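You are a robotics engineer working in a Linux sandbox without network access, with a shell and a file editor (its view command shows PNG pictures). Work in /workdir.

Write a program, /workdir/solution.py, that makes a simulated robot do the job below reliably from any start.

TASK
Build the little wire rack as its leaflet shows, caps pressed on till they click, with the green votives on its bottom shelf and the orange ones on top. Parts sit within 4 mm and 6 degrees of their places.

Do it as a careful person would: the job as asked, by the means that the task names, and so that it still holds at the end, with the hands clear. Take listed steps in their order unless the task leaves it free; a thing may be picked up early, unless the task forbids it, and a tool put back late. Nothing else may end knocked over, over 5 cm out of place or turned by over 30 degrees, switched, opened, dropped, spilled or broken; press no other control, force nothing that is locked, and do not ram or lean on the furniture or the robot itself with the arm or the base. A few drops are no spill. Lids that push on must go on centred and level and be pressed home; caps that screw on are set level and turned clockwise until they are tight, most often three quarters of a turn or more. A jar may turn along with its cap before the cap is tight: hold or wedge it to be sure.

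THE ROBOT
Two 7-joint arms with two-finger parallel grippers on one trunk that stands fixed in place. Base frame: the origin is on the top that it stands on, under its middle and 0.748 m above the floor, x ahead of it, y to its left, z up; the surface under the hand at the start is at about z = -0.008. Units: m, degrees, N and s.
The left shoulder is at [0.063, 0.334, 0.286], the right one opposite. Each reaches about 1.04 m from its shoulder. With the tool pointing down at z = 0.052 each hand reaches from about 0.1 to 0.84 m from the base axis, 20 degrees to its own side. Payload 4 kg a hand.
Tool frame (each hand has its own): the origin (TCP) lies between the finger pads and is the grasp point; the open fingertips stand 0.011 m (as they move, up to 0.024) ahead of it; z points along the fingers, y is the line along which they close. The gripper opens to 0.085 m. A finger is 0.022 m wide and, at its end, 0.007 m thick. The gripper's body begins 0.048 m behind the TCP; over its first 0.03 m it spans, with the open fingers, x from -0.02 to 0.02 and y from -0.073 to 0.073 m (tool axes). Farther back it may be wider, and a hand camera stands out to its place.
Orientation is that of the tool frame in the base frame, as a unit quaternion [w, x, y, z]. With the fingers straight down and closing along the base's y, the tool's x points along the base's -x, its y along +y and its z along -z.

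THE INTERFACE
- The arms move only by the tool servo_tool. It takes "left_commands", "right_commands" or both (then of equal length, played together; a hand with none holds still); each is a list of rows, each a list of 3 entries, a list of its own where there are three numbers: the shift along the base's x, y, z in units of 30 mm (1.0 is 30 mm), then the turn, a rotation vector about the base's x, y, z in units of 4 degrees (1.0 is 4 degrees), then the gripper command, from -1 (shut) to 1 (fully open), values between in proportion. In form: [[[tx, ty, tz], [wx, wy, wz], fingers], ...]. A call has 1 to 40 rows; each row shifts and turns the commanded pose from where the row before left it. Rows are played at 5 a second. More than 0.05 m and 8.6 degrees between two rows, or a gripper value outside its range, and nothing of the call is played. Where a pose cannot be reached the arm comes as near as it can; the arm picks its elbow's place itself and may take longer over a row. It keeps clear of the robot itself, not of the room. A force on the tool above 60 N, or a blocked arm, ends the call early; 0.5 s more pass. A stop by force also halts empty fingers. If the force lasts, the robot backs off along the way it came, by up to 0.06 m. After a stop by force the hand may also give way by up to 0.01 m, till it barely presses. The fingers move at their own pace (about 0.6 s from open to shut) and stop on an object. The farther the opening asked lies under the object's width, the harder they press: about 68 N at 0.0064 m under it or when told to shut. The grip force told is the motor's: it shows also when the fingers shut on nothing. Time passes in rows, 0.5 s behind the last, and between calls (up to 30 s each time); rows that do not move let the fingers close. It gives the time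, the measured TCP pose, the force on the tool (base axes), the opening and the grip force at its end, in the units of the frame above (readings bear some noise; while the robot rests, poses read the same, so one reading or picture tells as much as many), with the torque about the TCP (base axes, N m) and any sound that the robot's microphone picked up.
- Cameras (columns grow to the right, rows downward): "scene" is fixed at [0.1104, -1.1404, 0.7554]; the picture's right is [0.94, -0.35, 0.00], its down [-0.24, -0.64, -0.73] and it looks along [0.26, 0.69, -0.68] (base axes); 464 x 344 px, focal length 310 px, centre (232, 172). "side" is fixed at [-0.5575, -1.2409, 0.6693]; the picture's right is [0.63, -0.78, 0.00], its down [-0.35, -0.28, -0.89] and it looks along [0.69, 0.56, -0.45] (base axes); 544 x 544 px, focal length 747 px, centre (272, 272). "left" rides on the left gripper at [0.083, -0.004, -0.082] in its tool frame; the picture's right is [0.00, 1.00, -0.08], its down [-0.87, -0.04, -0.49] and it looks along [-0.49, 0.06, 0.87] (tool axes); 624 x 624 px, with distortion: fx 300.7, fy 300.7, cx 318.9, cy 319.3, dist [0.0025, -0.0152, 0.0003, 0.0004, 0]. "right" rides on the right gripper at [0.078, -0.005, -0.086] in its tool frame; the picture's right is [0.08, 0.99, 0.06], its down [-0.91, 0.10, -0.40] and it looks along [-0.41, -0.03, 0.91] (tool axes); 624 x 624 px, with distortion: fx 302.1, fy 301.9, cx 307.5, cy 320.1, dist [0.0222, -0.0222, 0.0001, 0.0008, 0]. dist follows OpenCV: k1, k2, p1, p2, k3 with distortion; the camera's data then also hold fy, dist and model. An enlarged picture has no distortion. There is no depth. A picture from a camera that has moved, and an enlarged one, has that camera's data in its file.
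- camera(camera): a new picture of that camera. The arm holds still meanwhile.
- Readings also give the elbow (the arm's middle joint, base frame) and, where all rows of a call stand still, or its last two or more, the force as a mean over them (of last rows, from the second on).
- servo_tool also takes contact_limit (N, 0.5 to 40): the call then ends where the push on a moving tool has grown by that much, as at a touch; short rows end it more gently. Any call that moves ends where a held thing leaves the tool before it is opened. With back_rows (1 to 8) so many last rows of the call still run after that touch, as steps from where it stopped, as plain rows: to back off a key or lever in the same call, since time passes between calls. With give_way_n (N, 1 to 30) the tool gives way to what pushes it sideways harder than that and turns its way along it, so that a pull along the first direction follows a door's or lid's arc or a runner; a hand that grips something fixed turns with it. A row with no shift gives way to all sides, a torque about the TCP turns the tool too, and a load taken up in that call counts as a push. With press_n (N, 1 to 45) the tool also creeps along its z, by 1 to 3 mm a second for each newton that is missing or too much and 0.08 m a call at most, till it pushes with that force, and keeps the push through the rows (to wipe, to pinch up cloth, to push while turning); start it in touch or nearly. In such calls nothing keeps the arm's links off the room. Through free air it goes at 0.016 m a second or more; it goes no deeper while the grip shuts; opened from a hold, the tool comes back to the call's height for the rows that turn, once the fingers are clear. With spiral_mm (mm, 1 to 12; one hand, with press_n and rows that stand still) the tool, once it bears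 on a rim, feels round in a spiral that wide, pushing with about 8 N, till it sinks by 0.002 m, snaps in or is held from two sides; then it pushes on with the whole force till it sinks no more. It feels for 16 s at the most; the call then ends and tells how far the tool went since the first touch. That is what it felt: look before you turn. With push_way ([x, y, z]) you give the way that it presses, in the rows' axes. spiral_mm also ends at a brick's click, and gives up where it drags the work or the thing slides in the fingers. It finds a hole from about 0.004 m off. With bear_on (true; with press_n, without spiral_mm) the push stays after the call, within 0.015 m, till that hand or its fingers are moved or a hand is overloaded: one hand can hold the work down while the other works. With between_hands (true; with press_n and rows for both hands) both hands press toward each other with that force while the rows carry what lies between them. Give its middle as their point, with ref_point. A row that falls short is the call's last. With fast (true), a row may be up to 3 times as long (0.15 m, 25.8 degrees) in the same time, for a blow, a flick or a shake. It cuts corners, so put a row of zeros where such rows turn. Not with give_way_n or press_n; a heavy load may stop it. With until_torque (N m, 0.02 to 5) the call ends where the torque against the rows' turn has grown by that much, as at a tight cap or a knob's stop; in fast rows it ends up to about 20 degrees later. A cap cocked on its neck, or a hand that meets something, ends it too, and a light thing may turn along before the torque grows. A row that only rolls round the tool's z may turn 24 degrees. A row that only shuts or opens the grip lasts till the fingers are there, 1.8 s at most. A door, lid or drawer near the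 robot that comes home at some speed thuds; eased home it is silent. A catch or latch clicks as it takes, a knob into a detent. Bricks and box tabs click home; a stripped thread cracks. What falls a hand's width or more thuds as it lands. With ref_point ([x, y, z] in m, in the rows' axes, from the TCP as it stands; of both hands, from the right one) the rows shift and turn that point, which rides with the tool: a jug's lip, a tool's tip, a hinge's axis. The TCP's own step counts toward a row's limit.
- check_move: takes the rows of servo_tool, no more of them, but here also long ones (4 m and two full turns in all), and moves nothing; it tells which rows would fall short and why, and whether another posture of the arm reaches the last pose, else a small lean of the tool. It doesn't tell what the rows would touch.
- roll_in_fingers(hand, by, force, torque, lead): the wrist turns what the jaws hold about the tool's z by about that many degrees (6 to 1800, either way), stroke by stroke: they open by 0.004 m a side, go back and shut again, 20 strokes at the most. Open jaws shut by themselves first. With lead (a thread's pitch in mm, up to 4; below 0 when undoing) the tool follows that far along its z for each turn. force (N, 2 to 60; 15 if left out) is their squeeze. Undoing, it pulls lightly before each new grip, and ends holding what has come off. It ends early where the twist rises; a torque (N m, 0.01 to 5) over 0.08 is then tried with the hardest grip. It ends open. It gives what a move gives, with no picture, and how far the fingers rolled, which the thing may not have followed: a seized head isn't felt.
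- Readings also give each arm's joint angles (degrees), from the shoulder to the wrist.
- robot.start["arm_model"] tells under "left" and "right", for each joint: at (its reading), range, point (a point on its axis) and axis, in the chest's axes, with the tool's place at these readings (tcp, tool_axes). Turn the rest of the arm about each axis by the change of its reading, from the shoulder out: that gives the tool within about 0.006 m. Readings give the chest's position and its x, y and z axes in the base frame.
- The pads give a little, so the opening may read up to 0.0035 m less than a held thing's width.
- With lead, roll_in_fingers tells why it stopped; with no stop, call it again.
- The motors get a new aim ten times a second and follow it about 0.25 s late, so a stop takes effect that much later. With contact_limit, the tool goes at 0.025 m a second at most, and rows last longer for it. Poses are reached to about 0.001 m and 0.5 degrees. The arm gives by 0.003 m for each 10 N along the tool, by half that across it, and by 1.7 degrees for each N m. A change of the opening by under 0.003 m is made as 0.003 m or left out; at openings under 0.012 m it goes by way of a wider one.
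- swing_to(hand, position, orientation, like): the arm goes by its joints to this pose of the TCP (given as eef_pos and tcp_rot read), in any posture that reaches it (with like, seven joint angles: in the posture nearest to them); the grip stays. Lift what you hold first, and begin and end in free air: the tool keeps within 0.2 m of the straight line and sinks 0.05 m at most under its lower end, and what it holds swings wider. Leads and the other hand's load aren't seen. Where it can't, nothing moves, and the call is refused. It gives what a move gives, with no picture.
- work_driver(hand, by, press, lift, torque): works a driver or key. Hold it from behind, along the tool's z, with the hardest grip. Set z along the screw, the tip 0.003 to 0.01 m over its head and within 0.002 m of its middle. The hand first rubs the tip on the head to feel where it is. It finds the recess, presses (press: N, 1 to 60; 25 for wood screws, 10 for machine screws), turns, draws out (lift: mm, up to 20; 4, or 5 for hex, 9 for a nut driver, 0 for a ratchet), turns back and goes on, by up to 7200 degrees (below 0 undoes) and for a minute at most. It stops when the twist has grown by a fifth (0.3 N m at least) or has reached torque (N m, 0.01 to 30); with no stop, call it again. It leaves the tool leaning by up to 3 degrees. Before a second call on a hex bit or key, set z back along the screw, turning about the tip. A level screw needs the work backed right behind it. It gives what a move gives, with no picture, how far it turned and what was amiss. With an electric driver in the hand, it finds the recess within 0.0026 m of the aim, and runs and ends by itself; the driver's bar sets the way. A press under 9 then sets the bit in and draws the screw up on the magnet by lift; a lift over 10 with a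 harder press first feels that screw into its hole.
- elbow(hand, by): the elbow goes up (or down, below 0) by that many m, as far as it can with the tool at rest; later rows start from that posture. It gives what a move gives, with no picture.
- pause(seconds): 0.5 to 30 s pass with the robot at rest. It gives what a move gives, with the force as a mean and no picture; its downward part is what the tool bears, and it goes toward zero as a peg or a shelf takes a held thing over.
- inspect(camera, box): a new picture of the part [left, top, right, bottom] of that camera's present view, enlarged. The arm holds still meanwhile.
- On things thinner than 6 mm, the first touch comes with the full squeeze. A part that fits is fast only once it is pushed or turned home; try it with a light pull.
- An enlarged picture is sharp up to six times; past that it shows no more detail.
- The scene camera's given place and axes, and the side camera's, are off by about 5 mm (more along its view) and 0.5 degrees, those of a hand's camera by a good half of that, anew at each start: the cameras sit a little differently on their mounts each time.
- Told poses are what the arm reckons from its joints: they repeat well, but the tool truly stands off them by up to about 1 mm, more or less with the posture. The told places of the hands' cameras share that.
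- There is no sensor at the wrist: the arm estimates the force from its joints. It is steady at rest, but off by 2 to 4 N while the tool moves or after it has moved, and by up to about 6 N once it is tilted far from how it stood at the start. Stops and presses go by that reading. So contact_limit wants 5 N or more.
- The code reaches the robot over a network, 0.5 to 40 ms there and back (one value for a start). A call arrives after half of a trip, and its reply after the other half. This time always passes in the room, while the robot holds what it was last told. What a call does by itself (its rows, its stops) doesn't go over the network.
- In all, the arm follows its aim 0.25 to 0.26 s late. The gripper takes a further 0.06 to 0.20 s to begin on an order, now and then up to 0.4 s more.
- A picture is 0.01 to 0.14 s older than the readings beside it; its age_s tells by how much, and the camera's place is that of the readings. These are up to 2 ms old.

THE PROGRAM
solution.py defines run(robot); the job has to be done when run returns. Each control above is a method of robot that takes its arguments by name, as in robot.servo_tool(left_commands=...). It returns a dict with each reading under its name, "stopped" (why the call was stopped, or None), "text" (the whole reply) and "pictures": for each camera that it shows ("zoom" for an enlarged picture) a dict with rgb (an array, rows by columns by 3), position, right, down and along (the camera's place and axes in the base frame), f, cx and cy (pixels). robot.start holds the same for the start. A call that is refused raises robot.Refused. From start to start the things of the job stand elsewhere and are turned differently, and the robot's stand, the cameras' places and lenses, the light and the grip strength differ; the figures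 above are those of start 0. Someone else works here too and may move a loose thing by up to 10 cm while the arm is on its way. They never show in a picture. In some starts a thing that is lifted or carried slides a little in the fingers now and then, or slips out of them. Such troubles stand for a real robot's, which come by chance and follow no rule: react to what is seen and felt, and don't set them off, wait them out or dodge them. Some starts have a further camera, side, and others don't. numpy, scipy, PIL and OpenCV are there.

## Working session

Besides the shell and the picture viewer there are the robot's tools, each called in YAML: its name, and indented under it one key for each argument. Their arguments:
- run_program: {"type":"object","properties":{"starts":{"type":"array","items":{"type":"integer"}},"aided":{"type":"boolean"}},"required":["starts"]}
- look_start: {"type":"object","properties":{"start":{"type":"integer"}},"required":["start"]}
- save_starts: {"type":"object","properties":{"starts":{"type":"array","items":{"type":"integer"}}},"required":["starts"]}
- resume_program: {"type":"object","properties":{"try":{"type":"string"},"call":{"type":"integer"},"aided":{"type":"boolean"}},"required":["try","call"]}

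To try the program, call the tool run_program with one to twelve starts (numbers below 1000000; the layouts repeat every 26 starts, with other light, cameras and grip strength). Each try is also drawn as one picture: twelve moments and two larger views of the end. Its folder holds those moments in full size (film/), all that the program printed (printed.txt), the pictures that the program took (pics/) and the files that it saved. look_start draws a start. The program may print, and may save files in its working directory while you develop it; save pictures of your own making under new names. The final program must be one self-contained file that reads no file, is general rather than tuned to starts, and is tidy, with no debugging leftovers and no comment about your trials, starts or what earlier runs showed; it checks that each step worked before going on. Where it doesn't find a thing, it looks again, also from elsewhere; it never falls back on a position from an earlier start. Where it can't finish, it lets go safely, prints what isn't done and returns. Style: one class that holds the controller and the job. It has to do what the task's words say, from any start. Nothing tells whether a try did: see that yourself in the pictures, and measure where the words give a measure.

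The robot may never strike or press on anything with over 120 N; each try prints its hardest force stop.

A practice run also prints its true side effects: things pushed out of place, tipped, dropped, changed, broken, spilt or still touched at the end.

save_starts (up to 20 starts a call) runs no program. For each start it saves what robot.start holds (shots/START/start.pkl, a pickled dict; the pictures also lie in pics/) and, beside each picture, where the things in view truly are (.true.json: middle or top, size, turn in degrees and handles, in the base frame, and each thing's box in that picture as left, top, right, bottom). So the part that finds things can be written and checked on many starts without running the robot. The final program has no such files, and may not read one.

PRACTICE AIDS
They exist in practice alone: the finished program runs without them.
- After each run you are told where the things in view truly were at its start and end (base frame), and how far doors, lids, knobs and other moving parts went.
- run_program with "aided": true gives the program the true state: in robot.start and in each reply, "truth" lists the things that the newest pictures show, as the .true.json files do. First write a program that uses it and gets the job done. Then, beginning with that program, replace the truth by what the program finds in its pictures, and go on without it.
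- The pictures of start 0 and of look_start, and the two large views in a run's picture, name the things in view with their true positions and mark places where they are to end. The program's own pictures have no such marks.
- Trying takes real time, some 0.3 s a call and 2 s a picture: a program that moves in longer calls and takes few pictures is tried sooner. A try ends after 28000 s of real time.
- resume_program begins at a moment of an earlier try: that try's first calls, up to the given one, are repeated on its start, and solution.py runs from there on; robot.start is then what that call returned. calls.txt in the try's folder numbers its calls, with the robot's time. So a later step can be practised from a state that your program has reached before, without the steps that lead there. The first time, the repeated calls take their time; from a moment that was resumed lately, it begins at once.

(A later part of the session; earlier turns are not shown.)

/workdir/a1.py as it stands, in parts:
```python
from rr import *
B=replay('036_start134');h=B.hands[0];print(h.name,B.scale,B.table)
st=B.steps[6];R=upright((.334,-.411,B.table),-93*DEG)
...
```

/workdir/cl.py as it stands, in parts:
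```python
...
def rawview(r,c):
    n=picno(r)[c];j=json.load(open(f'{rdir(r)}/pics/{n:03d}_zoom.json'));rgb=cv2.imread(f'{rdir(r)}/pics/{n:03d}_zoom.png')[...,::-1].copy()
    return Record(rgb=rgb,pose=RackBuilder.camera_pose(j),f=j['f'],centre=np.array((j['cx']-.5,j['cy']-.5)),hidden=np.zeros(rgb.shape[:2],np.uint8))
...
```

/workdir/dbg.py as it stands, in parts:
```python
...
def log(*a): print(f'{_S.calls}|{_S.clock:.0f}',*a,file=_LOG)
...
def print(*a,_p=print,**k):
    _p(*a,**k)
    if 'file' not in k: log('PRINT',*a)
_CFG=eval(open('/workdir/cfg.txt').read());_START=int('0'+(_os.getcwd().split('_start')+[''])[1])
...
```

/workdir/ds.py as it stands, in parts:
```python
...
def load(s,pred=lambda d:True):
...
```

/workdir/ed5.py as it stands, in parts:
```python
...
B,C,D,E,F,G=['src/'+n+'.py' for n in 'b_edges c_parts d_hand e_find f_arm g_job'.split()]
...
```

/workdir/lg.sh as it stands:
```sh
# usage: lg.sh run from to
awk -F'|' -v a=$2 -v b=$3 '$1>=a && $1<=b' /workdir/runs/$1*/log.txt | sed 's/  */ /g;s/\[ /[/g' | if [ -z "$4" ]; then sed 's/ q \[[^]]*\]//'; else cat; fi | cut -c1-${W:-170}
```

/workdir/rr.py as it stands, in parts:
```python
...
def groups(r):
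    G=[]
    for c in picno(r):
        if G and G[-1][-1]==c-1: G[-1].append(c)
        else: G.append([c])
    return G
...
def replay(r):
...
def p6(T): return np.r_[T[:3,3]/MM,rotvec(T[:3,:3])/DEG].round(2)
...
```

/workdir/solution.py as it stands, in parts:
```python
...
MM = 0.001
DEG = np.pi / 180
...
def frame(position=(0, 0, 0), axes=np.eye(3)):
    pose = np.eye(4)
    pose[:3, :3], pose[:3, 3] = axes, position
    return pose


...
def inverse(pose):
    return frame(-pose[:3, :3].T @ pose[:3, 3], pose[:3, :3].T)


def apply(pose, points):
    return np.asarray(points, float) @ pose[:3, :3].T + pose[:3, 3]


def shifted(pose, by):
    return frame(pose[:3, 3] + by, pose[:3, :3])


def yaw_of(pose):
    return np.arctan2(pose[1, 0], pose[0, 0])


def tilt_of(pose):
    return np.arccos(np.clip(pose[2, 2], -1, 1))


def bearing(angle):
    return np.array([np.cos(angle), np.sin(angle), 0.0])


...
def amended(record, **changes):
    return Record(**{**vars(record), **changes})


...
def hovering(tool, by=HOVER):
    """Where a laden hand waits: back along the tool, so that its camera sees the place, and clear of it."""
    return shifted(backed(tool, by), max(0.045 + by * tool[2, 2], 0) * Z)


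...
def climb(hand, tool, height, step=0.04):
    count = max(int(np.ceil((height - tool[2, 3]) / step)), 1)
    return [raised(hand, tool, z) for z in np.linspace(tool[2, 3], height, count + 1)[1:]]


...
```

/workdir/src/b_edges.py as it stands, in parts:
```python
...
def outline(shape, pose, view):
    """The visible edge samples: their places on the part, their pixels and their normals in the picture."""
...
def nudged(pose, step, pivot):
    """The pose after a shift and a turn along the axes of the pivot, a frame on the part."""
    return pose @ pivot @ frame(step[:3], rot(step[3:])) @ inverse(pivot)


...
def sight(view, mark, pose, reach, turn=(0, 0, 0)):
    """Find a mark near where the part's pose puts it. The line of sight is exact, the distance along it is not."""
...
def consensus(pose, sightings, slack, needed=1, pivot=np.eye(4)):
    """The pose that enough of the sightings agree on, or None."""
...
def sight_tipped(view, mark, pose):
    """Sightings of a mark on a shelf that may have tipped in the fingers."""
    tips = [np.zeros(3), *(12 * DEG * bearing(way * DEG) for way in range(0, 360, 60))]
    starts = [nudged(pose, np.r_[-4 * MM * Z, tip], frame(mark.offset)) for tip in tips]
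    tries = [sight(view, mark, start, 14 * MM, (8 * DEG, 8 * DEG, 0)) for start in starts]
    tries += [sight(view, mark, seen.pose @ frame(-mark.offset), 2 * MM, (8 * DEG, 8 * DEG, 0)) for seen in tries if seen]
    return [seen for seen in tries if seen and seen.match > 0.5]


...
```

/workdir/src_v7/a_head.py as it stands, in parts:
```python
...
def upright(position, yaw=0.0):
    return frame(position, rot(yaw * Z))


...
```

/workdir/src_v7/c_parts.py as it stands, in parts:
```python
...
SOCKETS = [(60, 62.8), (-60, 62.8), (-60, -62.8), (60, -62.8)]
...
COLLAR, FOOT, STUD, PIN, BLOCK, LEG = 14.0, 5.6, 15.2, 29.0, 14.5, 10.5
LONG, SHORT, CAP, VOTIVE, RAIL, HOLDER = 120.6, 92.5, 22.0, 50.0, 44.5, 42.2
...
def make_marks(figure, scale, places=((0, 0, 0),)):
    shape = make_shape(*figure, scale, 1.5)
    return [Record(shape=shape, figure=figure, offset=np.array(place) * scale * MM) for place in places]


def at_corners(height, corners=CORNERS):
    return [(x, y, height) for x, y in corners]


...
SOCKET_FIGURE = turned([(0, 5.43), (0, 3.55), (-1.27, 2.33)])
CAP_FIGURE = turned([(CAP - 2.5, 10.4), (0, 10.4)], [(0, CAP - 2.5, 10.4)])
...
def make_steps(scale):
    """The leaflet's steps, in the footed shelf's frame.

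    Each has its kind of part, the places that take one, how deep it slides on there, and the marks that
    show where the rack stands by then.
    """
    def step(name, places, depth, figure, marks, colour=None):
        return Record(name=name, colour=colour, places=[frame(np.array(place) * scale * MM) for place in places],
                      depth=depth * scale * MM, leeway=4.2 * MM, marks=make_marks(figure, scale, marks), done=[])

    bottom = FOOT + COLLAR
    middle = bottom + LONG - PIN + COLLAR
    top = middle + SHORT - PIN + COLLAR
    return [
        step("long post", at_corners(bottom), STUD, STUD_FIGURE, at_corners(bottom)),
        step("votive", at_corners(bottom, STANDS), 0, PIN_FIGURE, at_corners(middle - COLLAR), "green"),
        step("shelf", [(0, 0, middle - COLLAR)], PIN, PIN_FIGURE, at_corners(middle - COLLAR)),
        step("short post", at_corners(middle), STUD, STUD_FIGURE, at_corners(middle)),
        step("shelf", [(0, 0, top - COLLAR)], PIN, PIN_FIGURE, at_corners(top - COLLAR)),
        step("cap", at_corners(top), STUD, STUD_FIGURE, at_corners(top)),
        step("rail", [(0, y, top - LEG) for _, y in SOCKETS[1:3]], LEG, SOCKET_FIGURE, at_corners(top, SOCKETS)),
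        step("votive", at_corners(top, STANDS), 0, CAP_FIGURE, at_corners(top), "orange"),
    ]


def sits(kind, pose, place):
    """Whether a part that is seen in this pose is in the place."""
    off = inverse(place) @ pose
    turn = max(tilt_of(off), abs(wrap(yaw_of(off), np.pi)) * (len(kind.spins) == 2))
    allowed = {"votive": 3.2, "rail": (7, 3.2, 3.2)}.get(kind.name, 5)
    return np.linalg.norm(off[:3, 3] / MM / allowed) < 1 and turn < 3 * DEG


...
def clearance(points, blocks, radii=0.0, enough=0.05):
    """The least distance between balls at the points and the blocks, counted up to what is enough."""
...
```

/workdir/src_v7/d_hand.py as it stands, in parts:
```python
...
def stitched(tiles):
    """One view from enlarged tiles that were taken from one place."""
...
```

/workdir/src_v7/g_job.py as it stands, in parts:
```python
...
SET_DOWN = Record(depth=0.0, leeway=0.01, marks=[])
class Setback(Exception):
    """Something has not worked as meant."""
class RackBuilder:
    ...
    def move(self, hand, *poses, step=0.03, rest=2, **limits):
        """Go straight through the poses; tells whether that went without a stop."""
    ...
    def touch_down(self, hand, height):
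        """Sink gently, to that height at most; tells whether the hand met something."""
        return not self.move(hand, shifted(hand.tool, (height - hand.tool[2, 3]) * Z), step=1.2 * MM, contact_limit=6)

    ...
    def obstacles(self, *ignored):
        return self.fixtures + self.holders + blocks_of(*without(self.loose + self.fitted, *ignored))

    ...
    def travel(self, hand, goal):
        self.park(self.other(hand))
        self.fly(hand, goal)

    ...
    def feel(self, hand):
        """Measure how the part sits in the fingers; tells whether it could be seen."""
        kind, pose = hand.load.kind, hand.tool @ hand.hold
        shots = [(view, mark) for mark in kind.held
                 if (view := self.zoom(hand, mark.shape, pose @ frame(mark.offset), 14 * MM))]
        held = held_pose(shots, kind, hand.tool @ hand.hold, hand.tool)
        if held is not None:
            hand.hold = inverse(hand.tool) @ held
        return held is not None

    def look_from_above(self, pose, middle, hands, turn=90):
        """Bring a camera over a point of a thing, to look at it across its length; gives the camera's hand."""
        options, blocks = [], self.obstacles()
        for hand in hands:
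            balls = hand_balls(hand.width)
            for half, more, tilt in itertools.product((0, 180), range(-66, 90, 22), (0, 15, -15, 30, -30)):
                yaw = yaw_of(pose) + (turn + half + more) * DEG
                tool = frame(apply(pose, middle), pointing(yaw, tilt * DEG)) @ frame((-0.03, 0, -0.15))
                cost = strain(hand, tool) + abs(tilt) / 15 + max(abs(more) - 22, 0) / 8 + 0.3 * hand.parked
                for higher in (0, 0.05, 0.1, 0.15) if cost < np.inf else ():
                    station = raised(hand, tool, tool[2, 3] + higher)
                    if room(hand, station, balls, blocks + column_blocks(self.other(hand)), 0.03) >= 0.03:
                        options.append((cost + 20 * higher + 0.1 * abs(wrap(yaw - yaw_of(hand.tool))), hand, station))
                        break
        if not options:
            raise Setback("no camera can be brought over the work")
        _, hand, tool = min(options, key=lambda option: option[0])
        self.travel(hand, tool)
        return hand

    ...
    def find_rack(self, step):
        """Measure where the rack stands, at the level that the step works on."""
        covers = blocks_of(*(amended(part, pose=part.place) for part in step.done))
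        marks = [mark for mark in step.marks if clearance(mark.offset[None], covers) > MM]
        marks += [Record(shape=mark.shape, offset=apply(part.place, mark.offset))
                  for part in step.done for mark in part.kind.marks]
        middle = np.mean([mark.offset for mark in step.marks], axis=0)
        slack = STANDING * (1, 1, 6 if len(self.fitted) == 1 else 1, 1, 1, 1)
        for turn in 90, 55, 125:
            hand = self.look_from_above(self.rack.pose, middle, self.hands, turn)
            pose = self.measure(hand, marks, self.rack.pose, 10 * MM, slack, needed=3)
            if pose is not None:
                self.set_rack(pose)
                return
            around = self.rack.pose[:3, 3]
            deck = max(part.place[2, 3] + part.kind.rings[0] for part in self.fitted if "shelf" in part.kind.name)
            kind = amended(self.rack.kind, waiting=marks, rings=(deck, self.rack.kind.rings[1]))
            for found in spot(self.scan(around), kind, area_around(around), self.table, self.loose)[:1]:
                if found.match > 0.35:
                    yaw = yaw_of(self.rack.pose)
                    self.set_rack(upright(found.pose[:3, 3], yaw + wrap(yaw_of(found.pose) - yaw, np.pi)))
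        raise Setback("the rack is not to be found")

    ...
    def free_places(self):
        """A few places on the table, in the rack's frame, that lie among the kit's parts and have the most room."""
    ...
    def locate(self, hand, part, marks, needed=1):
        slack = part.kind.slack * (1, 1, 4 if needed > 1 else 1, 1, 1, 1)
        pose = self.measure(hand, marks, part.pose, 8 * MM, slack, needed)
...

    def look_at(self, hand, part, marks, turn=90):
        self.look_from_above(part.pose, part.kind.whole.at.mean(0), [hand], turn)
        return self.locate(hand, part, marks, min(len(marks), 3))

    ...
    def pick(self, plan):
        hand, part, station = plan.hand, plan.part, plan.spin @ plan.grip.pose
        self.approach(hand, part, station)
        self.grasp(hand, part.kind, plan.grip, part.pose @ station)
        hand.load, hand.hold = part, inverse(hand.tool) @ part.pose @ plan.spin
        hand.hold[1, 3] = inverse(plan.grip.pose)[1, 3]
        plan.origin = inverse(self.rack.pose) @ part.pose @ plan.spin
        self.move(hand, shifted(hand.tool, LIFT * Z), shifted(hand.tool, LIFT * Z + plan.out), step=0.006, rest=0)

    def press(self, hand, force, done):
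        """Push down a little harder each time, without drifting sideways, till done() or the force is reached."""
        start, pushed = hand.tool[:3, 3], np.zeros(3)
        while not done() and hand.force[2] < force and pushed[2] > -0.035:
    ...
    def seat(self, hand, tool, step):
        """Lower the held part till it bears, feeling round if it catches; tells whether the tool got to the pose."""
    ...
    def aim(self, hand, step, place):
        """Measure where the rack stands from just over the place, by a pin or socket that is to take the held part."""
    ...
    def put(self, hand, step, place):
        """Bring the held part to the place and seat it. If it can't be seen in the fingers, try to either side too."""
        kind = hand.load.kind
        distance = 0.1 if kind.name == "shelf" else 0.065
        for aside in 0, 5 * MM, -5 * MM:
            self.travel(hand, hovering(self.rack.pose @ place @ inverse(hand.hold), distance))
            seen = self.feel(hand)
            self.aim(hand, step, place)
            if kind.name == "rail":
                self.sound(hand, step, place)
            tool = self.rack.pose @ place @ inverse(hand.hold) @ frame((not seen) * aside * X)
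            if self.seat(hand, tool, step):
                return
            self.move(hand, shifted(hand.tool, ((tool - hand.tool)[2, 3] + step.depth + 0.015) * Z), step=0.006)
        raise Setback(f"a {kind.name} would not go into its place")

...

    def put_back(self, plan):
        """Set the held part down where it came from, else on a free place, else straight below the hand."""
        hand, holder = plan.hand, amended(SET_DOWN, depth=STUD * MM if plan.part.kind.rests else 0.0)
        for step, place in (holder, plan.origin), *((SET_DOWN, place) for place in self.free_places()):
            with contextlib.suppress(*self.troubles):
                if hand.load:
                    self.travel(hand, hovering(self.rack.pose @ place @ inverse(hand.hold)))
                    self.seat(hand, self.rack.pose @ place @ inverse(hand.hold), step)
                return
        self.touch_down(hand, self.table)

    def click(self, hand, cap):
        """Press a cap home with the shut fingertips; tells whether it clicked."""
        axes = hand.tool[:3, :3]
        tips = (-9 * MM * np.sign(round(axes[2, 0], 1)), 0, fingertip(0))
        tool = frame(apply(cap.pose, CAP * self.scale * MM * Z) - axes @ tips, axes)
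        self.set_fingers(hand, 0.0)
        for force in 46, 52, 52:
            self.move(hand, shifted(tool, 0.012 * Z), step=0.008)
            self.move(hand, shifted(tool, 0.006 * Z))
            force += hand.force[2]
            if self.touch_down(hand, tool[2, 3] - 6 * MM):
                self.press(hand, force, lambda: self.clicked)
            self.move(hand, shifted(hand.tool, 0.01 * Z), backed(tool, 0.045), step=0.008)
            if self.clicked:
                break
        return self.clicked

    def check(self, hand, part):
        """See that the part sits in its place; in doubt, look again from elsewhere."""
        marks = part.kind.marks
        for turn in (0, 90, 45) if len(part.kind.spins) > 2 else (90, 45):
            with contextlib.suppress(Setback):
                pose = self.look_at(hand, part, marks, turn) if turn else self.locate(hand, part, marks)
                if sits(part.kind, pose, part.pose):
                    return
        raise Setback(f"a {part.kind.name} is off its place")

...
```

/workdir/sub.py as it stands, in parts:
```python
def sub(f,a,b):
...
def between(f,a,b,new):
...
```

```bash
cd /workdir && python - <<'E'
from sub import *
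b,g,c='src/b_edges.py','src/g_job.py','src/c_parts.py'
between(b,'    tips = [np.zeros(3), *(12','    return [seen for seen in tries if seen and seen.match > 0.5]','''    tips, turn = [np.zeros(3), *(12 * DEG * bearing(way * DEG) for way in range(0, 360, 60))], (8 * DEG, 8 * DEG, 0)
    tries = [sight(view, mark, nudged(pose, np.r_[-4 * MM * Z, tip], frame(mark.offset)), 0.014, turn) for tip in tips]
    tries += [sight(view, mark, seen.pose @ frame(-mark.offset), 2 * MM, turn) for seen in tries if seen]
''')
sub(c,'''        step("rail", [(0, y, top - LEG) for _, y in SOCKETS[1:3]], LEG, SOCKET_FIGURE, at_corners(top, SOCKETS)),
''','''        amended(rails, marks=rails.marks + make_marks(CAP_FIGURE, scale, at_corners(top))),
''')
sub(c,'''    top = middle + SHORT - PIN + COLLAR
''','''    top = middle + SHORT - PIN + COLLAR
    rails = step("rail", [(0, y, top - LEG) for _, y in SOCKETS[1:3]], LEG, SOCKET_FIGURE, at_corners(top, SOCKETS))
''')
sub(g,'''        return held is not None

    def look_from_above(self, pose, middle, hands, turn=90):
        """Bring a camera over a point of a thing, to look at it across its length; gives the camera's hand."""
''','''        return held is not None

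    @staticmethod
    def tipped(hand):
        """Whether the hand holds a shelf that was last seen tipped in the fingers."""
        return hand.load.kind.name == "shelf" and tilt_of(hand.grip.pose @ hand.hold) > 4 * DEG

    def check_hold(self, hand):
        """Like feel, but a shelf that has tipped must be taken anew."""
        seen = self.feel(hand)
        if self.tipped(hand):
            raise Setback("a shelf has tipped in the fingers")
        return seen

    def look_from_above(self, pose, middle, hands, side=0):
        """Bring a camera over a point of a thing, to look at it across its length; gives the camera's hand.

        side: how far along the thing's y the camera is to stand off, if that matters.
        """
''')
sub(g,'''                yaw = yaw_of(pose) + (turn + half + more) * DEG
''','''                yaw = yaw_of(pose) + (half + more) * DEG
''')
sub(g,'itertools.product((0, 180), range(-66, 90, 22)','itertools.product((90, 270), range(-66, 90, 22)')
sub(g,''' / 8 + 0.3 * hand.parked
''',''' / 8 + 0.3 * hand.parked
                cost += 60 * abs((inverse(pose) @ tool @ hand.mount)[1, 3] - middle[1] - side) if side else 0
''')
sub(g,'''                  for part in step.done for mark in part.kind.marks]
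''','''                  for part in step.done if step.name != "rail" for mark in part.kind.marks]
''')
sub(g,'''        for turn in 90, 55, 125:
            hand = self.look_from_above(self.rack.pose, middle, self.hands, turn)
''','''        for side in 0, 0.08, -0.08:
            hand = self.look_from_above(self.rack.pose, middle, self.hands, side)
''')
sub(g,'''    def look_at(self, hand, part, marks, turn=90):
        self.look_from_above(part.pose, part.kind.whole.at.mean(0), [hand], turn)
''','''    def look_at(self, hand, part, marks, side=0):
        hand = self.look_from_above(part.pose, part.kind.whole.at.mean(0), self.hands if side else [hand], side)
''')
sub(g,'''LIFT * Z + plan.out), step=0.006, rest=0)
''','''LIFT * Z + plan.out), step=0.006, rest=0)
        if part.kind.name == "shelf":
            self.move(hand, *climb(hand, hand.tool, 0.18))
            self.check_hold(hand)
''')
sub(g,'''            seen = self.feel(hand)
            self.aim(''','''            seen = self.check_hold(hand)
            self.aim(''')
sub(g,'''            if self.seat(hand, tool, step):
                return
            self.move(hand, shifted(hand.tool, ((tool''','''            seated = self.seat(hand, tool, step)
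            if seated and kind.name == "shelf":
                self.feel(hand)
            if seated and not self.tipped(hand):
                return
            self.move(hand, shifted(hand.tool, ((tool''')
between(g,'    def put_back(self, plan):','    def click(self, hand, cap):','''    def set_down(self, hand, step, pose):
        """Lower the held part into the pose. A shelf that hangs tipped levels itself as it comes to rest."""
        tool = pose @ (hand.grip.pose if self.tipped(hand) else inverse(hand.hold))
        droop = pose[2, 3] - apply(tool @ hand.hold, hand.load.kind.whole.at)[:, 2].min()
        self.travel(hand, shifted(hovering(tool), droop * Z))
        self.seat(hand, tool, step)

    def put_back(self, plan):
        """Set the held part down where it came from, else on a free place, else straight below the hand."""
        hand, kind = plan.hand, plan.part.kind
        roomy = [place for place in self.free_places()
                 if clearance(apply(self.rack.pose @ place, kind.whole.at), self.obstacles(plan.part)) > 5 * MM]
        holder = amended(SET_DOWN, depth=STUD * MM if kind.rests else 0.0)
        for step, place in (holder, plan.origin), *((SET_DOWN, place) for place in roomy):
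            with contextlib.suppress(*self.troubles):
                if hand.load:
                    self.set_down(hand, step, self.rack.pose @ place)
                return
        self.touch_down(hand, self.table)

''')
between(g,'        marks = part.kind.marks\n','                if sits(','''        marks, sides = part.kind.marks, (0, 0.1, -0.1)
        if part.kind.name == "rail":
            # Seen from outside the rack, its bars blend with the shelf's wires.
            sides = np.sign(inverse(part.place)[1, 3]) * np.array([0.1, 0.05, 0.15])
        for side in sides:
            with contextlib.suppress(Setback):
                in_view = not side and len(part.kind.spins) > 2
                pose = self.locate(hand, part, marks) if in_view else self.look_at(hand, part, marks, side)
''')
E
sh mk.sh final && awk 'length>120' solution.py; cat t5.py; cat t7.py; sed -n 1,30p s6.py
```

```text
# ---- injected drops
_R=np.random.default_rng(_START);_fly=RackBuilder.fly
_DROPS=list(_CFG['drops'].get(_START,[]))
def _dfly(s,h,goal):
    if h.load and h.load.kind.waiting and _DROPS and s.rack:
        k=next(i for i,st in enumerate(s.steps) if len(st.done)<len(st.places))
        if (k,len(s.steps[k].done))==_DROPS[0] and h.load.kind.name==s.steps[k].name:
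            _DROPS.pop(0);o=s.other(h)
            up,sw,down=route(h,h.tool,goal,hand_balls(h.width,h.load.kind,h.hold),s.obstacles(h.load)+arm_blocks(o,o.tool),s.table);u=_R.random()
            if u<.6: z=_R.uniform(h.tool[2,3],up[-1][2,3]);s.move(h,*climb(h,h.tool,z));rest=[raised(h,h.tool,z+.05)]
            else:
                s.move(h,*up);W=sweep(h,h.tool,sw[0]);i=_R.integers(len(W));s.swing(h,W[i]);rest=W[i:i+4]
            log('DROP',h.load.kind.name,h.load.pose[:3,3]/MM,round(u,2));h.load=None;h.opening=h.width+.008;s.move(h,*rest,rest=5)
            raise Setback('injected')
    return _fly(s,h,goal)
RackBuilder.fly=_dfly


def _trial(s):
    def tr(tag):
        r=s.robot.camera(camera='scene')
        T=[t for t in r.get('truth',[]) if 'small wire' in t['name'] and apart(np.array(t['centre']),part.pose[:3,3])<.1]
        log('T',tag,[(t['centre'],t.get('tilt'),t['foot_top_z']) for t in T],'hand z %.1f'%(h.tool[2,3]/MM))
    for i in range(10):
        part=min((p for p in s.loose if p.kind.name=='shelf'),key=lambda p:p.pose[1,3])
        plan=s.first_plan([part],s.steps[2].places);h=plan.hand;st=plan.spin@plan.grip.pose;gentle=i%2
        try:
            s.approach(h,part,st);s.grasp(h,part.kind,plan.grip,part.pose@st);h.load,h.hold=part,inverse(h.tool)@part.pose;T0=h.tool
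            log('T trial',i,'gentle',gentle,'w',h.width,'off',(inverse(part.pose@st)@h.tool)[:3,3]/MM)
            s.move(h,shifted(T0,.012*Z),step=.002 if gentle else .006,rest=0);tr('12')
            s.move(h,shifted(T0,.035*Z),step=.006,rest=0);tr('35')
            s.move(h,shifted(T0,.12*Z),step=.012 if gentle else .045,rest=0);tr('120')
            s.move(h,shifted(T0,.02*Z),step=.015);s.touch_down(h,T0[2,3]-.002);s.release(h)
        except Setback as e:
            tr('lost '+str(e));s.release(h);s.find_again(part)
    raise Setback('done')
# first-survey regression + dry run of the planner
from sv import *
import p1
cv2.setNumThreads(1)
class D(p1.Dry):
    def __init__(s,n):
        st=pickle.load(open(f'shots/{n}/start.pkl','rb'));RackBuilder.__init__(s,Record(start=st,Refused=KeyboardInterrupt));s.V=survey(n)[0];s.out=[];s.rounds=0
        for h in s.hands: h.tool=s.lookout(h,PARKED[h.name],.34,.42);h.parked=h.side<0
    def scan(s,around=None): s.rounds+=1;return s.V
for n in map(int,sys.argv[1:]):
    d=D(n);t=time.time();T=truth(n)
    d.survey();d.survey=lambda:0;t1=time.time()
    out=f'{n} r{d.rounds} s{d.scale:.3f} '
    for (name,c),key in zip(COUNTS.items(),['small','footed','long','short','votive','cap','rail']):
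        key={'footed shelf':'footed','shelf':'small'}.get(name,key)
        P=[p for p in d.loose if p.kind.name==name]
        e=[min([apart(p.pose[:3,3],np.array(t_['centre'])) for p in P]+[1])/MM for t_ in T if key in t_['name']]
        out+=f'{name[:2]}{len(P)} {100*min([margin(p) for p in P]+[1]):.0f} e{max(e+[0]):.0f}|'
    out+=' H'+''.join('S' if b.half[0]>.03 and b.half[0]==b.half[1] else 'o' if b.rounding>.01 else '' for b in d.holders)
    try: d.prepare();d.assemble()
    except Setback as e: d.out.append(f'**{e}**')
    print(out,'%.0f+%.0fs'%(t1-t,time.time()-t1),*[o for o in d.out if 'she' in o or '*' in o or '>' in o],flush=True)
```

```bash
cd /workdir && python - <<'E'
from sub import *
g,c='src/g_job.py','src/c_parts.py'
sub(g,'''        hand = self.look_from_above(part.pose, part.kind.whole.at.mean(0), self.hands if side else [hand], side)
''','''        self.look_from_above(part.pose, part.kind.whole.at.mean(0), [hand], side)
''')
sub(c,'"rail": (7, 3.2, 3.2)}','"rail": (7, 5, 5)}')
E
cat > a8.py <<'E'
from rr import *
r='036_start134';B=replay(r);h=B.hands[0];st=B.steps[6];R=upright((.33226,-.41006,.00158),-92.96*DEG);k=B.kit['rail'];rows=[]
for g in groups(r):
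    if g[0]>660 and len(g)==6:
        v=stitched([rawview(r,c) for c in g]);v.pose=v.pose@inverse(h.told_mount)@h.mount
        for p in st.places:
            P=R@p;e=apply(inverse(P),v.pose[:3,3]);side=e[1]*np.sign(inverse(p)[1,3])
            if abs(e[0])<.13 and abs(side)<.2 and len(outline(k.marks[0].shape,P,v)[0])>.7*len(k.marks[0].shape.at):
                s=sight(v,k.marks[0],P,.008,k.slack[3:]);q=consensus(P,[s],k.slack,1);rows.append((round(side,3),round(e[0],2),round(s.match,2),None if q is None else p6(inverse(P)@q)[[0,1,5]].tolist(),q is not None and bool(sits(k,q,P))))
for x in sorted(set(map(str,[(float(a),float(b),*c) for a,b,*c in rows])),key=lambda s:eval(s)[0]): print(x)
E
python a8.py; cat > t8.py <<'E'


# ---- injected faults
_INJ=list(_CFG['inj'].get(_START,[]))
def _take(k):
    for i in _INJ:
        if i[0]==k: _INJ.remove(i);log('INJECT',i);return i
_approach,_check_hold,_seat=RackBuilder.approach,RackBuilder.check_hold,RackBuilder.seat
def _ap(s,h,part,st):
    _approach(s,h,part,st)
    if part.kind.name=='shelf' and (i:=_take('high')): part.pose=shifted(part.pose,i[1]*MM*Z);_S.skip=i[2]
    if part.kind.name=='rail' and s.steps[6].done and _take('rail'): raise Setback('injected')
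def _ch(s,h):
    if getattr(_S,'skip',0): _S.skip=0;return True
    return _check_hold(s,h)
def _se(s,h,tool,step):
    if h.load.kind.name=='shelf' and step.depth and (i:=_take('yaw')): tool=tool@upright((0,0,0),i[1]*DEG)
    return _seat(s,h,tool,step)
RackBuilder.approach,RackBuilder.check_hold,RackBuilder.seat=_ap,_ch,_se
E
echo "{'inj':{136:[('high',8,0),('high',8,1),('yaw',1.2),('rail',)]}}" > cfg.txt; sh mk.sh t8.py
```

```text
(-0.046, -0.1, 0.62, [0.32, -1.84, 0.03], True)
(-0.045, -0.09, 0.63, [0.42, -1.87, 0.06], True)
(-0.044, -0.02, 0.58, [0.75, -1.91, 0.01], True)
(-0.043, -0.02, 0.57, [0.99, -1.97, -0.08], True)
(-0.028, 0.05, 0.56, [0.01, -1.91, 0.05], True)
(-0.028, 0.05, 0.55, [-0.29, -1.83, 0.07], True)
(0.151, 0.05, 0.23, [1.07, 3.13, -0.06], True)
(0.151, 0.05, 0.25, [0.73, 3.38, 0.1], True)
(0.165, -0.02, 0.45, [0.73, 3.14, 0.15], True)
(0.166, -0.02, 0.48, [0.73, 4.13, -0.1], True)
(0.168, -0.09, 0.47, [4.27, 3.18, 0.05], True)
(0.169, -0.1, 0.48, [5.08, 3.36, 0.07], True)
```

run_program:
  starts: [136]

```text
start 136: the program ran to its end; ended at 1209 s after 895 calls; force stops 0; side effects: none; picture: runs/038_start136/film.png
truly, at the start (base frame, m): footed wire shelf middle [0.268, -0.065, 0.01], turned 16.0 degrees; long post middle [0.477, -0.069, 0.071], turned -77.0 degrees; long post middle [0.494, 0.012, 0.071], turned 160.0 degrees; long post middle [0.493, -0.173, 0.071], turned 138.0 degrees; long post middle [0.457, -0.181, 0.071], turned -168.0 degrees; small wire shelf middle [0.271, 0.21, -0.001], turned -93.0 degrees; short post middle [0.508, -0.018, 0.056], turned -137.0 degrees; short post middle [0.522, -0.161, 0.056], turned -112.0 degrees; short post middle [0.457, -0.029, 0.056], turned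 145.0 degrees; short post middle [0.505, -0.204, 0.056], turned 153.0 degrees; small wire shelf middle [0.344, -0.367, -0.001], turned -86.0 degrees; guard rail middle [0.503, -0.383, 0.02], turned 97.0 degrees; guard rail middle [0.46, -0.388, 0.02], turned 97.0 degrees; green votive middle [0.44, 0.274, 0.018], turned 177.0 degrees; green votive middle [0.418, 0.167, 0.018], turned -87.0 degrees; orange votive middle [0.493, 0.137, 0.018], turned 85.0 degrees
truly, at the end (base frame, m): footed wire shelf middle [0.269, -0.065, 0.01], turned 17.0 degrees; long post middle [0.359, 0.025, 0.078], turned -75.0 degrees; long post middle [0.144, -0.04, 0.078], turned 106.0 degrees; long post middle [0.394, -0.09, 0.078], turned 138.0 degrees; long post middle [0.179, -0.155, 0.078], turned 164.0 degrees; small wire shelf middle [0.269, -0.066, 0.119], turned -163.0 degrees; short post middle [0.144, -0.041, 0.177], turned 180.0 degrees; short post middle [0.179, -0.155, 0.177], turned -140.0 degrees; short post middle [0.36, 0.025, 0.177], turned 147.0 degrees; short post middle [0.395, -0.09, 0.177], turned 155.0 degrees; small wire shelf middle [0.27, -0.065, 0.203], turned -163.0 degrees; guard rail middle [0.25, -0.001, 0.223], turned -163.0 degrees; guard rail middle [0.289, -0.129, 0.223], turned -163.0 degrees; green votive middle [0.233, -0.078, 0.04], turned 119.0 degrees; green votive middle [0.307, -0.056, 0.04], turned -115.0 degrees; orange votive middle [0.308, -0.053, 0.237], turned 87.0 degrees
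Setback: a shelf has tipped in the fingers; looking again.
Setback: injected; looking again.
The rack is built and stocked.
```

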